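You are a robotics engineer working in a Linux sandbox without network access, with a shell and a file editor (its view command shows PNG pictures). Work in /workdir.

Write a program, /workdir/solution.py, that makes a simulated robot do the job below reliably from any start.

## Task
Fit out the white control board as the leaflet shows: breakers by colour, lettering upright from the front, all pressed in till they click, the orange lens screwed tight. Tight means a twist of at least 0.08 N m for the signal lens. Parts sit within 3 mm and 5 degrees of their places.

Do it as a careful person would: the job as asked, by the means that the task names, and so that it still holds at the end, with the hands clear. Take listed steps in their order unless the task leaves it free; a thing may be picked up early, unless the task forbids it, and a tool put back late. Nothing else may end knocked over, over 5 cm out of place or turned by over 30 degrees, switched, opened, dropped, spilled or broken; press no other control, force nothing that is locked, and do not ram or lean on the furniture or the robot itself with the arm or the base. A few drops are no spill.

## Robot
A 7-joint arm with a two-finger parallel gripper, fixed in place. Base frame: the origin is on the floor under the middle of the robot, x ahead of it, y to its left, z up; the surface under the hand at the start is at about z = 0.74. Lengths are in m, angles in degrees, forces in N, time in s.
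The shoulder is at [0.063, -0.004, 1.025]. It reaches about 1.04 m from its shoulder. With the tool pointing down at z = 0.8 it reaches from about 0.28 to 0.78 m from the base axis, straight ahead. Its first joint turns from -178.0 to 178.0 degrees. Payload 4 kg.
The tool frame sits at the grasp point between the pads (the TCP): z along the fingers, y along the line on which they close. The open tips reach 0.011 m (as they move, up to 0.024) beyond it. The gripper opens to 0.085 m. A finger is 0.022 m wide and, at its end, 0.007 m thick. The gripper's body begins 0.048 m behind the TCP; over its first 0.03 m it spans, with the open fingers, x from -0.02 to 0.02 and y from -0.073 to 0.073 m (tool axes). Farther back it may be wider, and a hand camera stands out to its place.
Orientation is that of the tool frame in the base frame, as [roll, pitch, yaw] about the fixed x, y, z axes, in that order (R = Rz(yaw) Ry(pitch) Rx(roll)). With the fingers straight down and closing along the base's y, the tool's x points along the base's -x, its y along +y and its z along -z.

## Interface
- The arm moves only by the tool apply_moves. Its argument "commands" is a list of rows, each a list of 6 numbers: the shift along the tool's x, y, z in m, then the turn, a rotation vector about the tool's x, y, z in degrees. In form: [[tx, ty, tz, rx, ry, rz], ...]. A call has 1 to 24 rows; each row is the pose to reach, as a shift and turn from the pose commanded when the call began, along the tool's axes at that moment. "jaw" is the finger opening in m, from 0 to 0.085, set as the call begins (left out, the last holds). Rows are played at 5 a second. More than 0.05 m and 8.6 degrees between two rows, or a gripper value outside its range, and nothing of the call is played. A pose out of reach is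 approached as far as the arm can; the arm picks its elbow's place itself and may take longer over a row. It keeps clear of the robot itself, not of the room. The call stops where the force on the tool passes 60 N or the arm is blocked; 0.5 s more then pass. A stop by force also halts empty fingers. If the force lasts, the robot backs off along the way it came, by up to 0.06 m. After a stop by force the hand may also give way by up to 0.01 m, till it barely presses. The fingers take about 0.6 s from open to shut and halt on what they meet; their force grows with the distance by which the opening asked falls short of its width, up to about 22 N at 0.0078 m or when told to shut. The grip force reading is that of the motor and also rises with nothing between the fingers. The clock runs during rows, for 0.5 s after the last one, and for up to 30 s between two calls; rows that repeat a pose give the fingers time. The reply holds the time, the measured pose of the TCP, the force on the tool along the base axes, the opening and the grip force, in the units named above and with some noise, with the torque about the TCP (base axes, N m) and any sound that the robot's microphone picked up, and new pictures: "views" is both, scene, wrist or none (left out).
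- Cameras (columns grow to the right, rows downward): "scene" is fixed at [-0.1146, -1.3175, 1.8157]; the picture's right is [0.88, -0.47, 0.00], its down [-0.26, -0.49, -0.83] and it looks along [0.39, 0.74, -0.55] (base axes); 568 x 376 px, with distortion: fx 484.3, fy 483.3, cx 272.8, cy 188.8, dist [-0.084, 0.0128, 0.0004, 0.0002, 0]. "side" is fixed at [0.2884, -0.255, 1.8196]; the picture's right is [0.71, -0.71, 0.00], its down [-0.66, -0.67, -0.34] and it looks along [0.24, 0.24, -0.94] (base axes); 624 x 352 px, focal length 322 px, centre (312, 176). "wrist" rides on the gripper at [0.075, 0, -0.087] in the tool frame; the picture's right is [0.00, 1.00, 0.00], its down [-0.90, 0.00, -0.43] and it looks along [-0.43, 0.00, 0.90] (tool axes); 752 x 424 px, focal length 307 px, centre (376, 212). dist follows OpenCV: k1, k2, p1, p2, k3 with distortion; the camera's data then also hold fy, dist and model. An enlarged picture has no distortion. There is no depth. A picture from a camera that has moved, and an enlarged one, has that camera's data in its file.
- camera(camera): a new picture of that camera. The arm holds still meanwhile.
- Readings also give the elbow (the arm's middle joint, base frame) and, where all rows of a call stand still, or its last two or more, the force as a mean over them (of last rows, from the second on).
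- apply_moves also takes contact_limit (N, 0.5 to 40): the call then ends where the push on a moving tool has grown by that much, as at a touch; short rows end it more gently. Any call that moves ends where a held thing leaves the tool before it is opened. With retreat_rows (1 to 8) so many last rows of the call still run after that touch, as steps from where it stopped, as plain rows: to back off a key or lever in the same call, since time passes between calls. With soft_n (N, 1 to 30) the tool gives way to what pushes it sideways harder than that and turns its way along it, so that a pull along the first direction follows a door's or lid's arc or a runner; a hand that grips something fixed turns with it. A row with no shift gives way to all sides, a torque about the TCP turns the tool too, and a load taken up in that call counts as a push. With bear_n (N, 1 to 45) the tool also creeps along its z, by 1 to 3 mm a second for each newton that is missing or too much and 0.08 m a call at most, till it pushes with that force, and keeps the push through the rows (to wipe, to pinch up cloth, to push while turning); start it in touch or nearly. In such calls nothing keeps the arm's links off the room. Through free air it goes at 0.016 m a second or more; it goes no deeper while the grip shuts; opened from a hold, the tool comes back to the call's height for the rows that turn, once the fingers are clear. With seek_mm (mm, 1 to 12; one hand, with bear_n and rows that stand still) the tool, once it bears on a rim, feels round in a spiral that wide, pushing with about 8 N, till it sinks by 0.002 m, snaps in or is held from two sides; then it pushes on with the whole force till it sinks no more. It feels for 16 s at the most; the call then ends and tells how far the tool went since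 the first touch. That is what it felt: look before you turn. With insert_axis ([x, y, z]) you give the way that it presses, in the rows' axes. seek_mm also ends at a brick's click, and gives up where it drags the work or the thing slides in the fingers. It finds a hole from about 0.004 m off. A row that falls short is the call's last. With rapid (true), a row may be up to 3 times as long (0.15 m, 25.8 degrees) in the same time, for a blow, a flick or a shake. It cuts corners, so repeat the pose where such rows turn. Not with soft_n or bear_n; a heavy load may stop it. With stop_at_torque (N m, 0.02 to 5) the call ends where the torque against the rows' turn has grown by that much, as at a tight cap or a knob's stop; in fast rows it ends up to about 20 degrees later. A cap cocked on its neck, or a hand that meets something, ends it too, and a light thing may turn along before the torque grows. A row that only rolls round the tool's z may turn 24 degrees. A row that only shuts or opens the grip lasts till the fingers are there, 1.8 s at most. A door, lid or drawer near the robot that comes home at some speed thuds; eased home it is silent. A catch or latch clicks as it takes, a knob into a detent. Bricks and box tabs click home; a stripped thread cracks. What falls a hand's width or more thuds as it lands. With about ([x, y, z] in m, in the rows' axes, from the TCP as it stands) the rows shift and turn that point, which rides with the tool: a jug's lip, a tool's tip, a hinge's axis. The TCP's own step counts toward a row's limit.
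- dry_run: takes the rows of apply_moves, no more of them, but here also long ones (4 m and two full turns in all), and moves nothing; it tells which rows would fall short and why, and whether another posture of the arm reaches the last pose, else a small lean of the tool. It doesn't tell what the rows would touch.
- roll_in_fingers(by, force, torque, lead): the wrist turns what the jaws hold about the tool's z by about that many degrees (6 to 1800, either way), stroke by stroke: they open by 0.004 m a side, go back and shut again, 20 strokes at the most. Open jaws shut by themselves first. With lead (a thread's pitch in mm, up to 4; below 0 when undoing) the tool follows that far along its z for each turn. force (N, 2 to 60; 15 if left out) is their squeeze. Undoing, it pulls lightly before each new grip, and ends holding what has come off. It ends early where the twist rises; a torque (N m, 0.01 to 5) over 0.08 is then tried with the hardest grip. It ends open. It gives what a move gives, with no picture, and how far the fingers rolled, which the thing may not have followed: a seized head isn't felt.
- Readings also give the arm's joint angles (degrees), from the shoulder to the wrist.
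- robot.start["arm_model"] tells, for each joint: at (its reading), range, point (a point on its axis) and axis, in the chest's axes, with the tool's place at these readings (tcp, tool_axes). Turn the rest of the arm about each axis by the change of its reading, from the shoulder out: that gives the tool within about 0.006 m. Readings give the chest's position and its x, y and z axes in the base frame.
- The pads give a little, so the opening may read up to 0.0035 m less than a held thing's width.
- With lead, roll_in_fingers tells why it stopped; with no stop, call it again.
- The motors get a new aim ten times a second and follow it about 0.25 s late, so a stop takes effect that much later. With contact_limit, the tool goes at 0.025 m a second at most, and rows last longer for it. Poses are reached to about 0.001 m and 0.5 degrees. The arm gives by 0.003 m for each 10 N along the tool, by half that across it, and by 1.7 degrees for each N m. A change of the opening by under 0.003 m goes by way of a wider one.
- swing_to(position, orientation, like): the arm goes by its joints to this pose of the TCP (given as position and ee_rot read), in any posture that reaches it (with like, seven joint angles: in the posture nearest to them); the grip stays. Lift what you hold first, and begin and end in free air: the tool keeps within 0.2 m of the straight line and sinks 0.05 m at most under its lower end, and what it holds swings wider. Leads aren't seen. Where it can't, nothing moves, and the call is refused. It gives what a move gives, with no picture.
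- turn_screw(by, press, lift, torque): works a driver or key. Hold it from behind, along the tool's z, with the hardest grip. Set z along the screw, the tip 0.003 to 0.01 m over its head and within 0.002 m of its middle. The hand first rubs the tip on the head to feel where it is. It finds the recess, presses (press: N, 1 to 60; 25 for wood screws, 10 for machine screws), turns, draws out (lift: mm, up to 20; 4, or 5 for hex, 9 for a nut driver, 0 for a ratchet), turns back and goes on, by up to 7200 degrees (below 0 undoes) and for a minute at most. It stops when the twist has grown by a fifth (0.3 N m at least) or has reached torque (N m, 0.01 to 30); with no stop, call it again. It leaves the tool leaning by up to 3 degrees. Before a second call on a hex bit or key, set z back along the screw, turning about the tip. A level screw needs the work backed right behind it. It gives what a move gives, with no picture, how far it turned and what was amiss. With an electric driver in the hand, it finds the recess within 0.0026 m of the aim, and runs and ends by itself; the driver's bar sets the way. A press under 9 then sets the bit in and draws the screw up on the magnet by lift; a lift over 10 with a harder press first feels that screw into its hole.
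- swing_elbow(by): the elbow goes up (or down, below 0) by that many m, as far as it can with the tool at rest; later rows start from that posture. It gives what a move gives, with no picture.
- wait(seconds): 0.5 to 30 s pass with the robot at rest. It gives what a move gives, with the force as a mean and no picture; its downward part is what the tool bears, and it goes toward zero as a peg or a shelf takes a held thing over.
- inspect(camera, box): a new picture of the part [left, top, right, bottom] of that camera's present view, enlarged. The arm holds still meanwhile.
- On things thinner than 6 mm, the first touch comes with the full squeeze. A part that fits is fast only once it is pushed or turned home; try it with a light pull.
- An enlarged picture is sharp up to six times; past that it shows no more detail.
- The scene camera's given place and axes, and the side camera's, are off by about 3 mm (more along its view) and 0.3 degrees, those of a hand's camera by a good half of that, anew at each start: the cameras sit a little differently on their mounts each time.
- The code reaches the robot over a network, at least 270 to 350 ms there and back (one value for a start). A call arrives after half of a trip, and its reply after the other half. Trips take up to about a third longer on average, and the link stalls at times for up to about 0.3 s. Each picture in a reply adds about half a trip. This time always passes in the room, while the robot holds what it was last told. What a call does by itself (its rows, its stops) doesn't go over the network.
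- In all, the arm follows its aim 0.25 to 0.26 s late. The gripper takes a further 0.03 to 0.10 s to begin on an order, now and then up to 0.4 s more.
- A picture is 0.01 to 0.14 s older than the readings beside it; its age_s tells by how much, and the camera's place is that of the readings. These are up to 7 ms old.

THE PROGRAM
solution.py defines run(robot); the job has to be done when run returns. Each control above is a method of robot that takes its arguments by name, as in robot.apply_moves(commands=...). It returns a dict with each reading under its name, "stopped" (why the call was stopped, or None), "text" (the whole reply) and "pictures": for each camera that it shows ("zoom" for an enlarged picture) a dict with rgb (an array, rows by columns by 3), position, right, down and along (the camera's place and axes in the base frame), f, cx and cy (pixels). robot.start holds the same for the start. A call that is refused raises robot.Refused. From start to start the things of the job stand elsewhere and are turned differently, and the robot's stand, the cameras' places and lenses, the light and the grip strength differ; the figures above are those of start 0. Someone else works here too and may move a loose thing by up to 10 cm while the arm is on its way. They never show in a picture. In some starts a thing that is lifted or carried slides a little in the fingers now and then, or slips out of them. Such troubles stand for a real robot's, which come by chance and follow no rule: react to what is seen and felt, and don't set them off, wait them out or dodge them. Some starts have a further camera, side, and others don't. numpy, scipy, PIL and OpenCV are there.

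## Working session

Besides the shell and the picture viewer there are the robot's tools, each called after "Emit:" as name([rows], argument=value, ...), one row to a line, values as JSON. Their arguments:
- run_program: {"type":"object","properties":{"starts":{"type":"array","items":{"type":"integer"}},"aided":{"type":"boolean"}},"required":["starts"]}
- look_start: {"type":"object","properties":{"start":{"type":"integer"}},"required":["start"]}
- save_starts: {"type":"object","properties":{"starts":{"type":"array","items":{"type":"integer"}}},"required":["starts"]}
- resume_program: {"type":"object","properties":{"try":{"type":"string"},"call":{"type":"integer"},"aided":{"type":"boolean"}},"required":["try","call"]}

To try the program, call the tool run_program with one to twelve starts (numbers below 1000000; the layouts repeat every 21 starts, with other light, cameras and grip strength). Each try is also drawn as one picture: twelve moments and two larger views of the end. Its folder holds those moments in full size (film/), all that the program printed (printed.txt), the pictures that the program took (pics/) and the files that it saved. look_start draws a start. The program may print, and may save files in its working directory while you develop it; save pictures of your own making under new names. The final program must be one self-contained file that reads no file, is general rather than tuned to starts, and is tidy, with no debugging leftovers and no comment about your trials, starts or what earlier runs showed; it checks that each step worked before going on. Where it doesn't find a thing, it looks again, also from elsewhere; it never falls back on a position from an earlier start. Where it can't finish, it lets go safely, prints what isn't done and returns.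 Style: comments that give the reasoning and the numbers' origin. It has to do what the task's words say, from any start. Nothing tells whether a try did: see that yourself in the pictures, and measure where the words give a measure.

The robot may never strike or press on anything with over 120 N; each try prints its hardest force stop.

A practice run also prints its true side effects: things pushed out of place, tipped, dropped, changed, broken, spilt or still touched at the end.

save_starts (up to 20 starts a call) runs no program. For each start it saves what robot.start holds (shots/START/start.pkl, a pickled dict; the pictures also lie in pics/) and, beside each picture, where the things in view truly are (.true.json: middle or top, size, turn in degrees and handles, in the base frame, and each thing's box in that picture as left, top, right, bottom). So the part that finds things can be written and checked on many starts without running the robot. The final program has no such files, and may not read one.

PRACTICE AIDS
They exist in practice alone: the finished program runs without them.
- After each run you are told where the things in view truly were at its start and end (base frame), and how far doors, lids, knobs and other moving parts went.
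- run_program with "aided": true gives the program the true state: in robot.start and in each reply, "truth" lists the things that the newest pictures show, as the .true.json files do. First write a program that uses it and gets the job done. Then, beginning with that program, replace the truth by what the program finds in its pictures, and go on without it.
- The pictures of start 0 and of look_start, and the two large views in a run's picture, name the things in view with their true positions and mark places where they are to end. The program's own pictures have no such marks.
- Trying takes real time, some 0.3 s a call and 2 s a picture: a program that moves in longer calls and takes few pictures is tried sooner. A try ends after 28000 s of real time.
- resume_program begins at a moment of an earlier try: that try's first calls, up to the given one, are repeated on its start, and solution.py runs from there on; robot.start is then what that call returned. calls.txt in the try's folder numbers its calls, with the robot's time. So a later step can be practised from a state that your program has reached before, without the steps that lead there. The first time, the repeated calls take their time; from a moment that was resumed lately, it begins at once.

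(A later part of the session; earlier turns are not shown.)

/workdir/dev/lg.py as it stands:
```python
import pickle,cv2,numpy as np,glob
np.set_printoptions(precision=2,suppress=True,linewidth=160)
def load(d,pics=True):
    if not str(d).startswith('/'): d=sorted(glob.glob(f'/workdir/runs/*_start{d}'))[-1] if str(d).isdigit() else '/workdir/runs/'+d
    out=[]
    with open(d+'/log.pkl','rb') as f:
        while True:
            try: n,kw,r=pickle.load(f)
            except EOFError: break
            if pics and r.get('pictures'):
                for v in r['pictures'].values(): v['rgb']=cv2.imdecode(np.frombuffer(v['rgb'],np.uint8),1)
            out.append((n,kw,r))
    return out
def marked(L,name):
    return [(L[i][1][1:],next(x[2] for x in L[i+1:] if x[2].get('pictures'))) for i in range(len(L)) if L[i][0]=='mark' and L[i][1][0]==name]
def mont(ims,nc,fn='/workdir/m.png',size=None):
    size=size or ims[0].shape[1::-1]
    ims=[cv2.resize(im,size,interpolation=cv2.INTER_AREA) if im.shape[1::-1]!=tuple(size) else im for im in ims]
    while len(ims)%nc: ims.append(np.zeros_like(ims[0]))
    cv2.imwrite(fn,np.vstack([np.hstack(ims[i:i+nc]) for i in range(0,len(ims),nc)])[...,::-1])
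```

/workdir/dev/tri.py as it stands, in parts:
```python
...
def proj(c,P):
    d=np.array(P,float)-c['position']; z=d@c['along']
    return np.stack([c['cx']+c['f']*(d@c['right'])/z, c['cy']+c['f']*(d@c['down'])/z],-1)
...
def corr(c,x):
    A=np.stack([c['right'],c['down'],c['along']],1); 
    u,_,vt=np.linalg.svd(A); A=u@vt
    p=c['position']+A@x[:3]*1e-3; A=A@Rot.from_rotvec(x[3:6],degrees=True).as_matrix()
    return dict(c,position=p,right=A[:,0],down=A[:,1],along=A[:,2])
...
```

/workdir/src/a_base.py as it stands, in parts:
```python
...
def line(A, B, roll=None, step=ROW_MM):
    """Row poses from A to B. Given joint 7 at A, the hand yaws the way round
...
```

View /workdir/m.png

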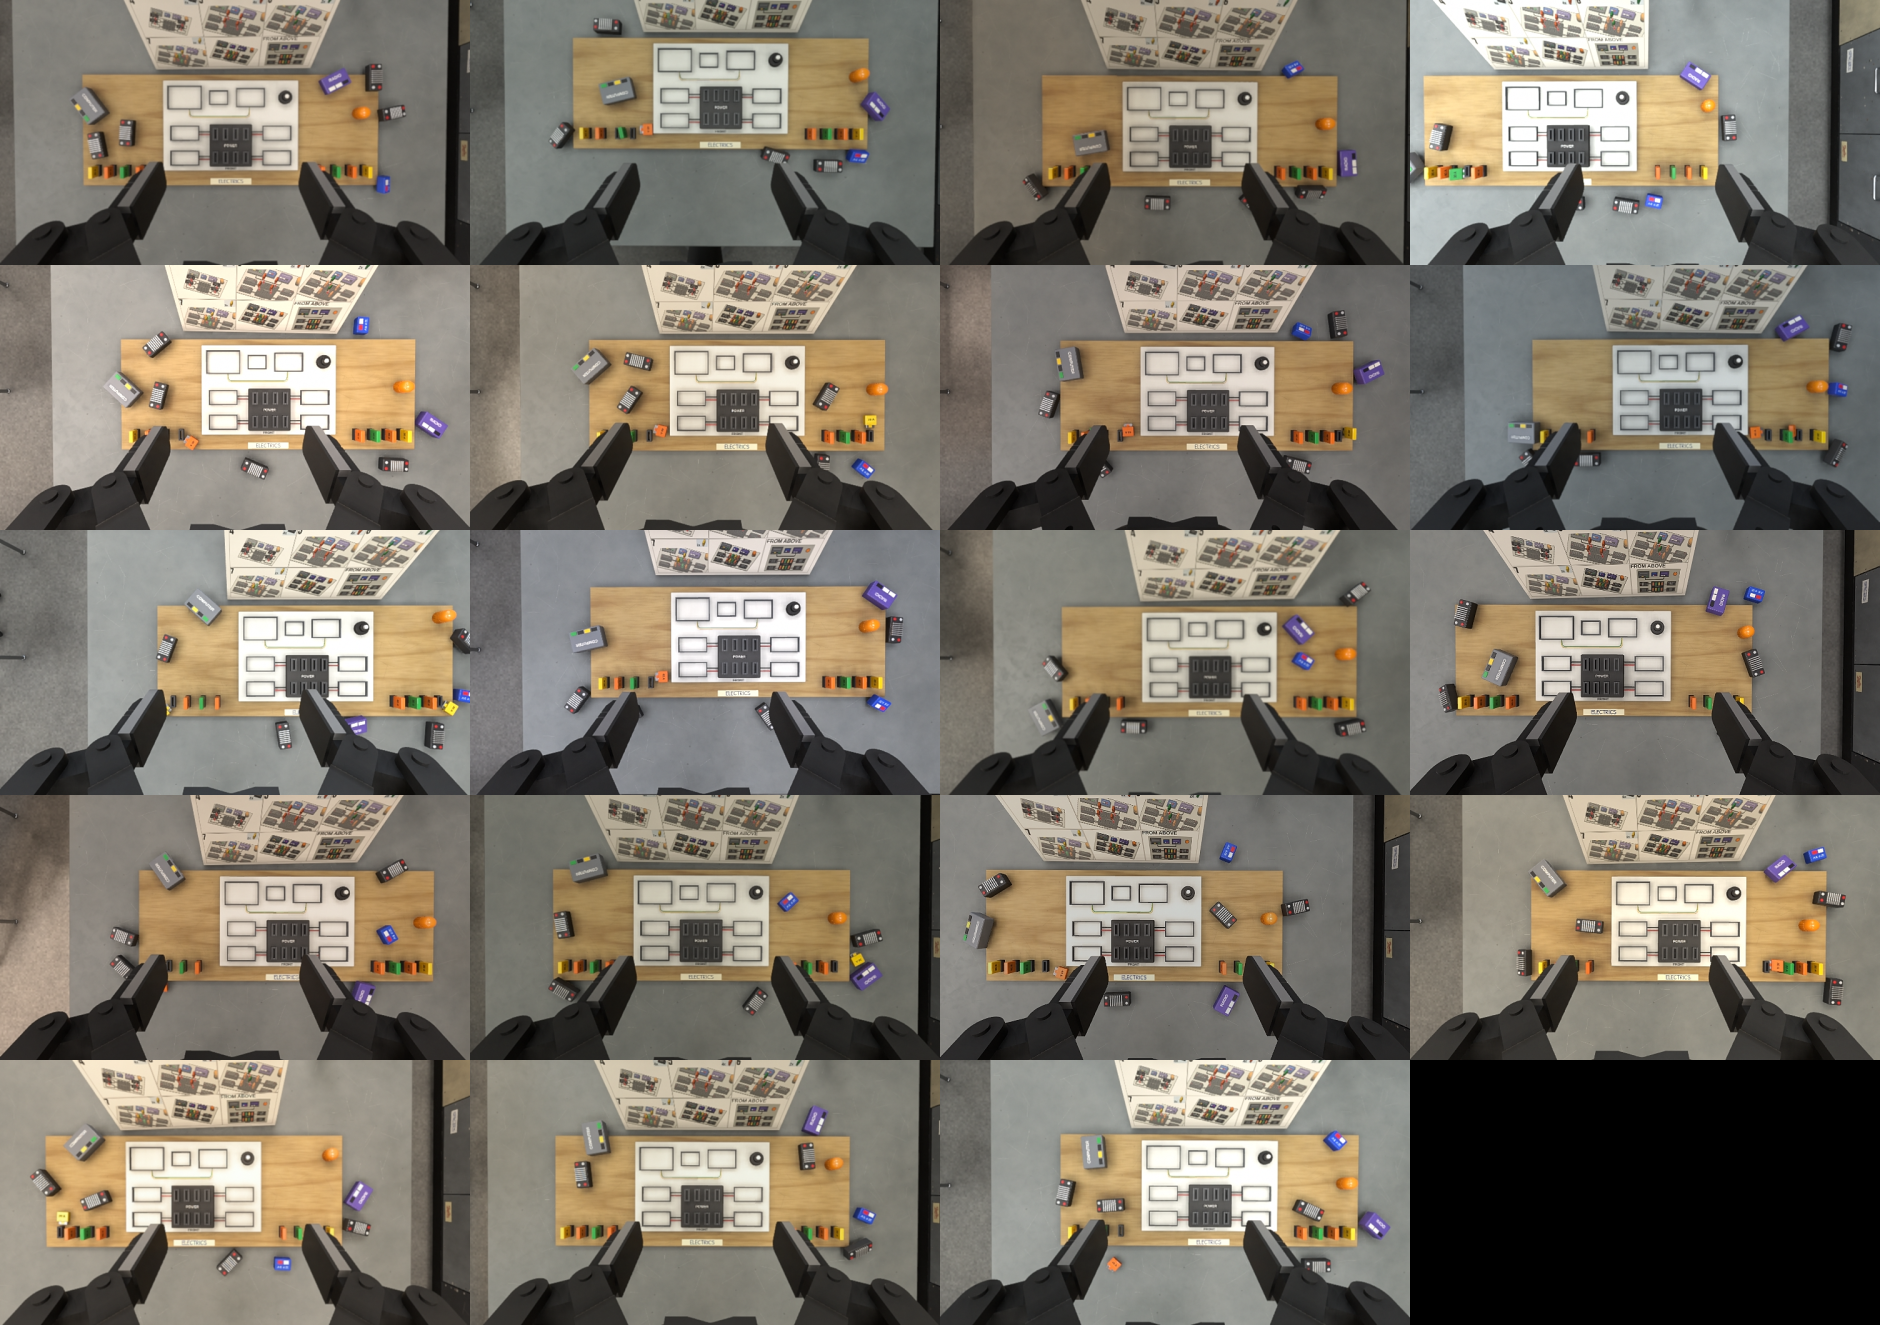

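View /workdir/m1.png

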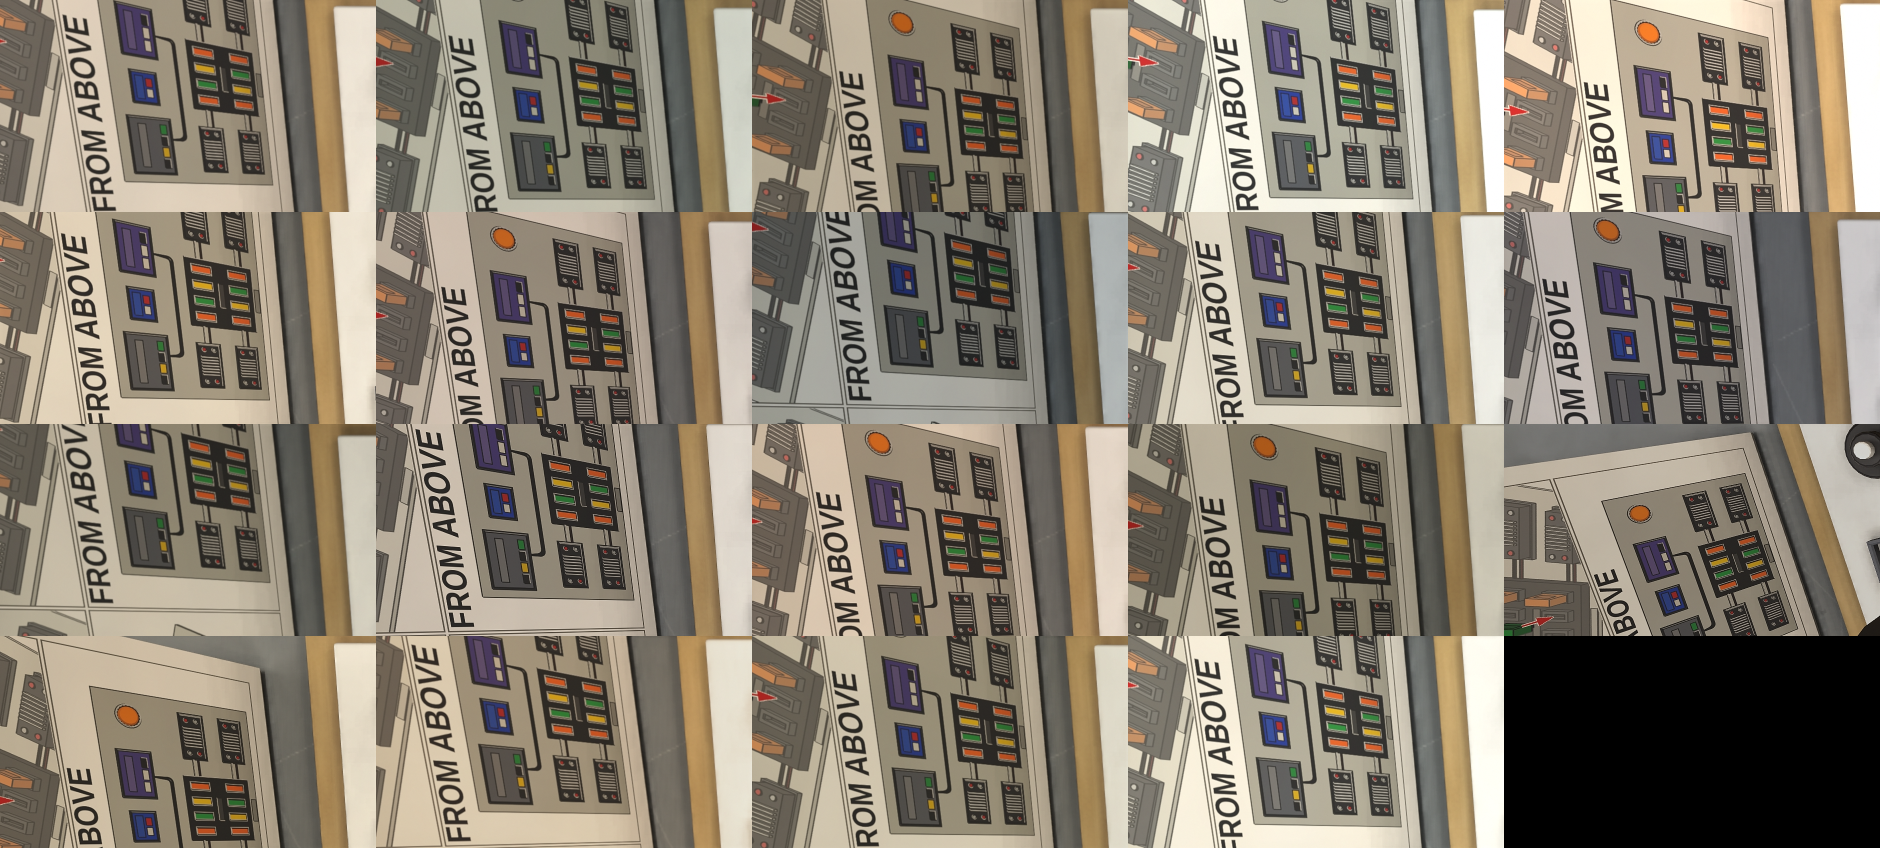

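```bash
cd /workdir; python3 - <<'E'
import sys; sys.path.insert(0,'/workdir/dev')
from lg import *
from tri import L as LL
ims=[LL('007_start0',n)['rgb'] for n in ('s0','s1')]+[LL('008_start0',n)['rgb'] for n in ('h3','h6')]+[LL('009_start12','o0a')['rgb'],LL('009_start7','o0a')['rgb']]
mont(ims,2)
E
```

```text
(no output)
```

View /workdir/m.png

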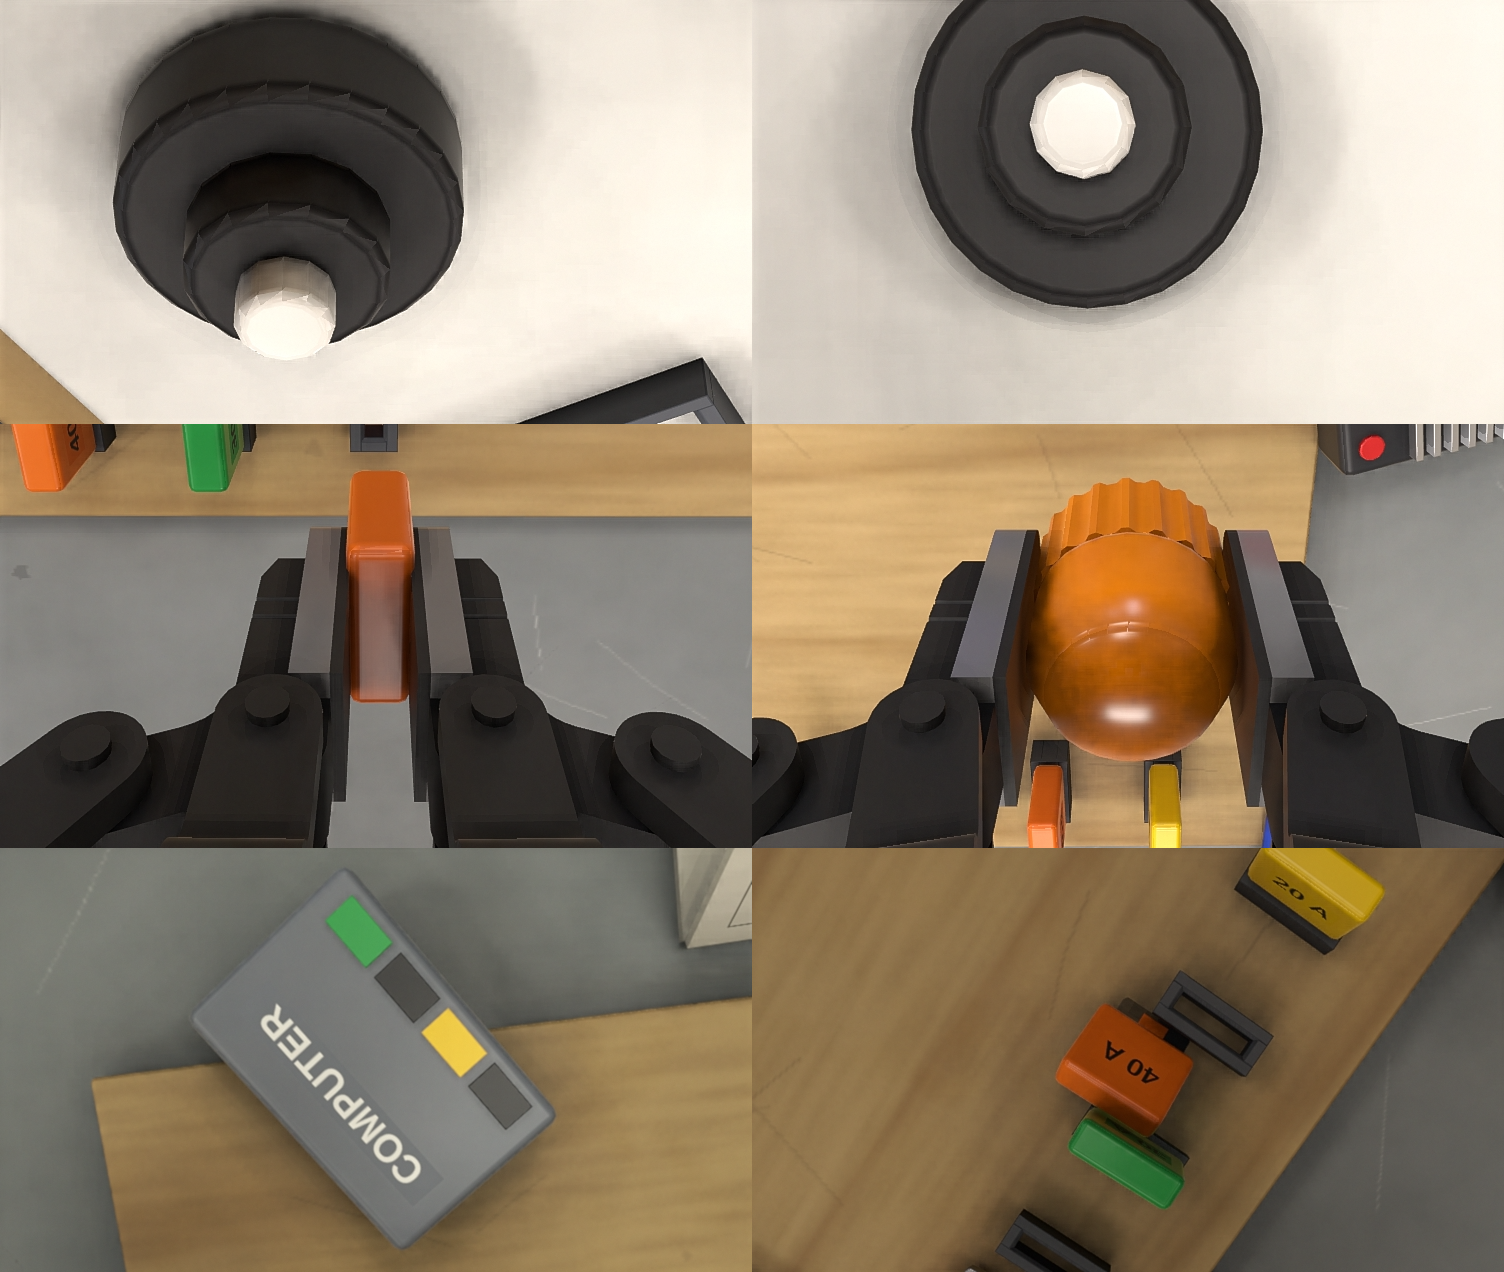

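```bash
cd /workdir; cat > dev/g1.py <<'E'
import sys; sys.path.insert(0,'/workdir/dev')
from lg import *
from tri import L as LL, corr, proj, rect, onz, tri
he=np.load('dev/he0.npy')
def top(n,c,yaw,z,hx,hy,res=0.125):
    v=corr(LL('007_start0',n),he); a=np.radians(yaw)
    X,Y=np.meshgrid(np.arange(-hx,hx,res)+res/2,np.arange(hy,-hy,-res)-res/2)
    P=np.stack([c[0]+(X*np.cos(a)-Y*np.sin(a))/1e3,c[1]+(X*np.sin(a)+Y*np.cos(a))/1e3,X*0+z],-1)
    uv=(proj(v,P)-.5).astype(np.float32); im=cv2.remap(v['rgb'],uv[...,0],uv[...,1],cv2.INTER_CUBIC)
    for x in range(-int(hx)//5*5,int(hx)+1,5):
        u=int((x+hx)/res); cv2.line(im,(u,0),(u,im.shape[0]),(0,255,255) if x%10==0 else (0,120,120),1); 
        if x%10==0: cv2.putText(im,str(x),(u+2,12),0,.4,(255,255,255))
    for y in range(-int(hy)//5*5,int(hy)+1,5):
        u=int((hy-y)/res); cv2.line(im,(0,u),(im.shape[1],u),(0,255,255) if y%10==0 else (0,120,120),1)
        if y%10==0: cv2.putText(im,str(y),(2,u-2),0,.4,(255,255,255))
    return im
ims=[top('p0',(.683,.381),-143,.775,48,32),top('r0',(.748,-.265),-63,.771,48,32),top('c0',(.613,.283),-4,.775,48,32),top('c0',(.58,.362),11,.775,48,32)]
mont(ims,2)
E
python3 dev/g1.py
```

```text
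(no output)
```

View /workdir/m.png

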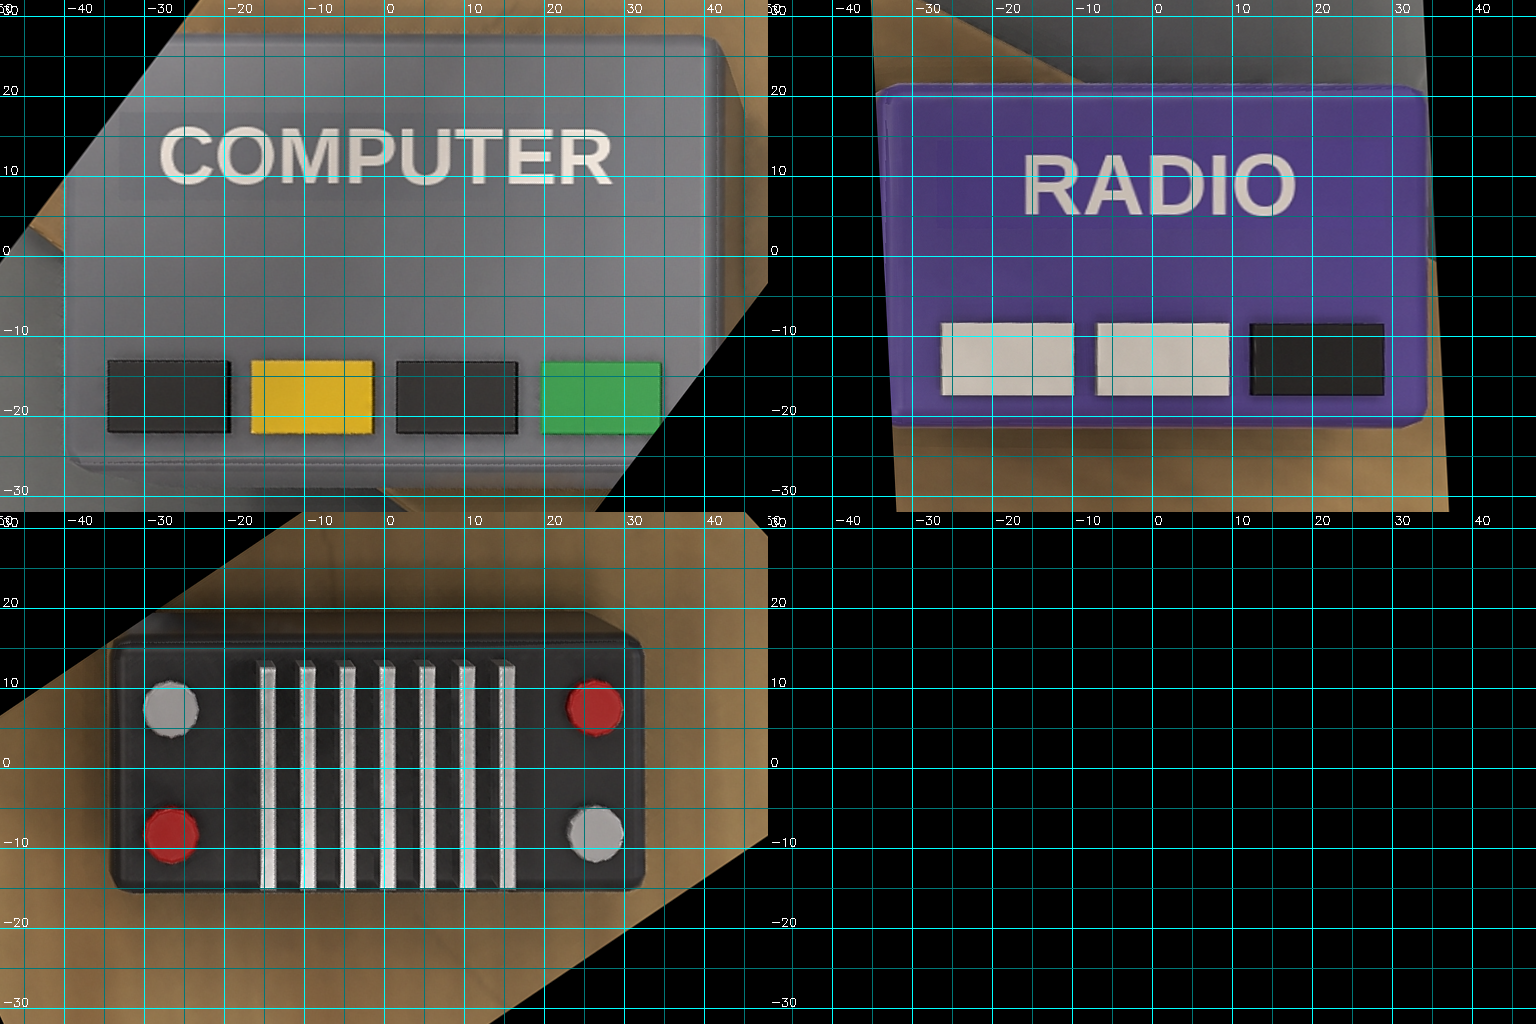

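```bash
cd /workdir; cat > dev/c1.py <<'E'
import sys; sys.path.insert(0,'/workdir/dev')
from lg import *
from tri import proj
from collections import defaultdict
def smp(c,P):
    uv=proj(c,np.array(P)); ok=(uv[:,0]>2)&(uv[:,0]<749)&(uv[:,1]>2)&(uv[:,1]<255)
    return c['rgb'][uv[ok,1].astype(int),uv[ok,0].astype(int)].astype(float)
def grid(x0,x1,y0,y1,z,n=20): return np.array([[x,y,z] for x in np.linspace(x0,x1,n) for y in np.linspace(y0,y1,n)])
for s in range(21,40):
    if s==35: continue
    L=load(s); B=np.r_[[kw[1:] for n,kw,r in L if n=='mark' and kw[0]=='B'][0],0]/1e3
    o=[]
    for nm,k in (('high',0),('survey',0),('survey',1)):
        c=marked(L,nm)[k][1]['pictures']['wrist']
        t=smp(c,B+np.r_[grid(-.25,-.11,-.4,.5,.74),grid(-.1,.2,.41,.55,.74),grid(-.1,.2,-.55,-.41,.74)]); w=smp(c,B+np.r_[grid(-.04,.16,.2,.38,.751),grid(-.04,.16,-.38,-.2,.751)]); p=smp(c,B+grid(.06,.095,-.17,.17,.759)); k=smp(c,B+grid(-.01,.01,-.05,.05,.771))
        f=lambda a: '%3d,%3d,%3d'%tuple(np.median(a,0)) if len(a)>20 else '     -     '
        o.append(' '.join([f(t),f(w),f(p),f(k)]))
    print(s,' | '.join(o))
E
python3 dev/c1.py
```

```text
21 123,120,113 170,136, 90 228,219,204  66, 62, 59 | 139,137,130 149,126, 87      -           -      | 133,130,123 191,156,104 231,221,204  60, 57, 53
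22 110,115,111 161,137, 92 212,214,203  73, 74, 71 | 112,117,113 142,122, 84      -           -      | 125,130,123 173,148,101 218,221,206  56, 57, 54
23 110,106, 95 155,123, 77 197,188,169  57, 54, 50 | 111,104, 92 145,112, 70      -           -      | 114,110, 99 158,123, 77 195,186,167  51, 48, 44
24 160,167,165 231,199,140 255,255,255  93, 94, 94 | 158,166,165 193,166,115      -           -      | 169,177,175 241,209,146 255,255,254  77, 78, 78
25 173,166,157 228,182,121 255,255,254  94, 87, 83 | 180,174,166 208,166,113      -           -      | 146,141,133 216,173,117 253,241,223  66, 61, 57
26 133,129,118 182,146, 93 243,234,215  77, 72, 66 | 151,146,134 171,137, 88      -           -      | 146,141,128 204,163,106 240,230,208  65, 61, 56
27 111,108,107 166,132, 88 223,213,202  72, 67, 66 | 120,117,114 146,116, 78      -           -      | 127,124,120 174,139, 94 211,201,190  59, 55, 54
28 108,114,121 151,131, 91 197,203,202  54, 56, 57 | 115,123,126 150,130, 91      -           -      | 111,118,120 167,146,105 202,208,206  47, 48, 49
29 160,163,159 208,174,119 255,255,254  88, 86, 84 | 152,155,152 181,152,105      -           -      | 154,157,152 222,186,131 254,254,248  73, 71, 69
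30 133,135,140 193,160,114 254,254,254  89, 87, 91 | 122,124,128 159,130, 95      -           -      | 107,109,112 150,125, 90 189,186,185  47, 46, 48
31 117,115,108 165,135, 89 218,213,197  60, 58, 54 | 131,131,123 164,134, 86      -           -      | 116,116,107 185,153,101 210,205,186  48, 46, 42
32 124,123,118 174,142, 96 228,221,211  63, 60, 59 | 137,136,132 166,136, 96      -           -      | 119,118,114 162,132, 89 205,198,186  53, 50, 49
33 131,125,116 176,138, 89 230,218,204  74, 68, 64 | 138,133,125 173,136, 88      -           -      | 139,134,124 199,158,104 242,227,210  62, 56, 52
34 111,111,102 157,128, 81 203,199,181  59, 56, 52 | 111,110,102 138,111, 70      -           -      | 106,106, 98 157,130, 83 187,182,165  48, 46, 42
36 145,140,127 200,159,100 255,252,228  86, 80, 74 | 133,128,116 165,131, 83      -           -      | 119,116,106 167,132, 84 213,203,181  55, 52, 47
37 157,151,138 217,172,110 252,251,238  83, 75, 68 | 161,154,142 188,150, 96      -           -      | 148,141,128 204,162,103 230,223,204  68, 62, 56
38 137,134,123 186,151, 96 234,232,216  71, 67, 62 | 138,136,124 167,136, 86      -           -      | 123,121,111 175,143, 92 209,204,187  54, 51, 47
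39 149,153,147 200,167,114 255,255,252  91, 90, 87 | 153,155,150 175,149,103      -           -      | 146,148,143 209,175,119 247,245,231  66, 65, 63
```

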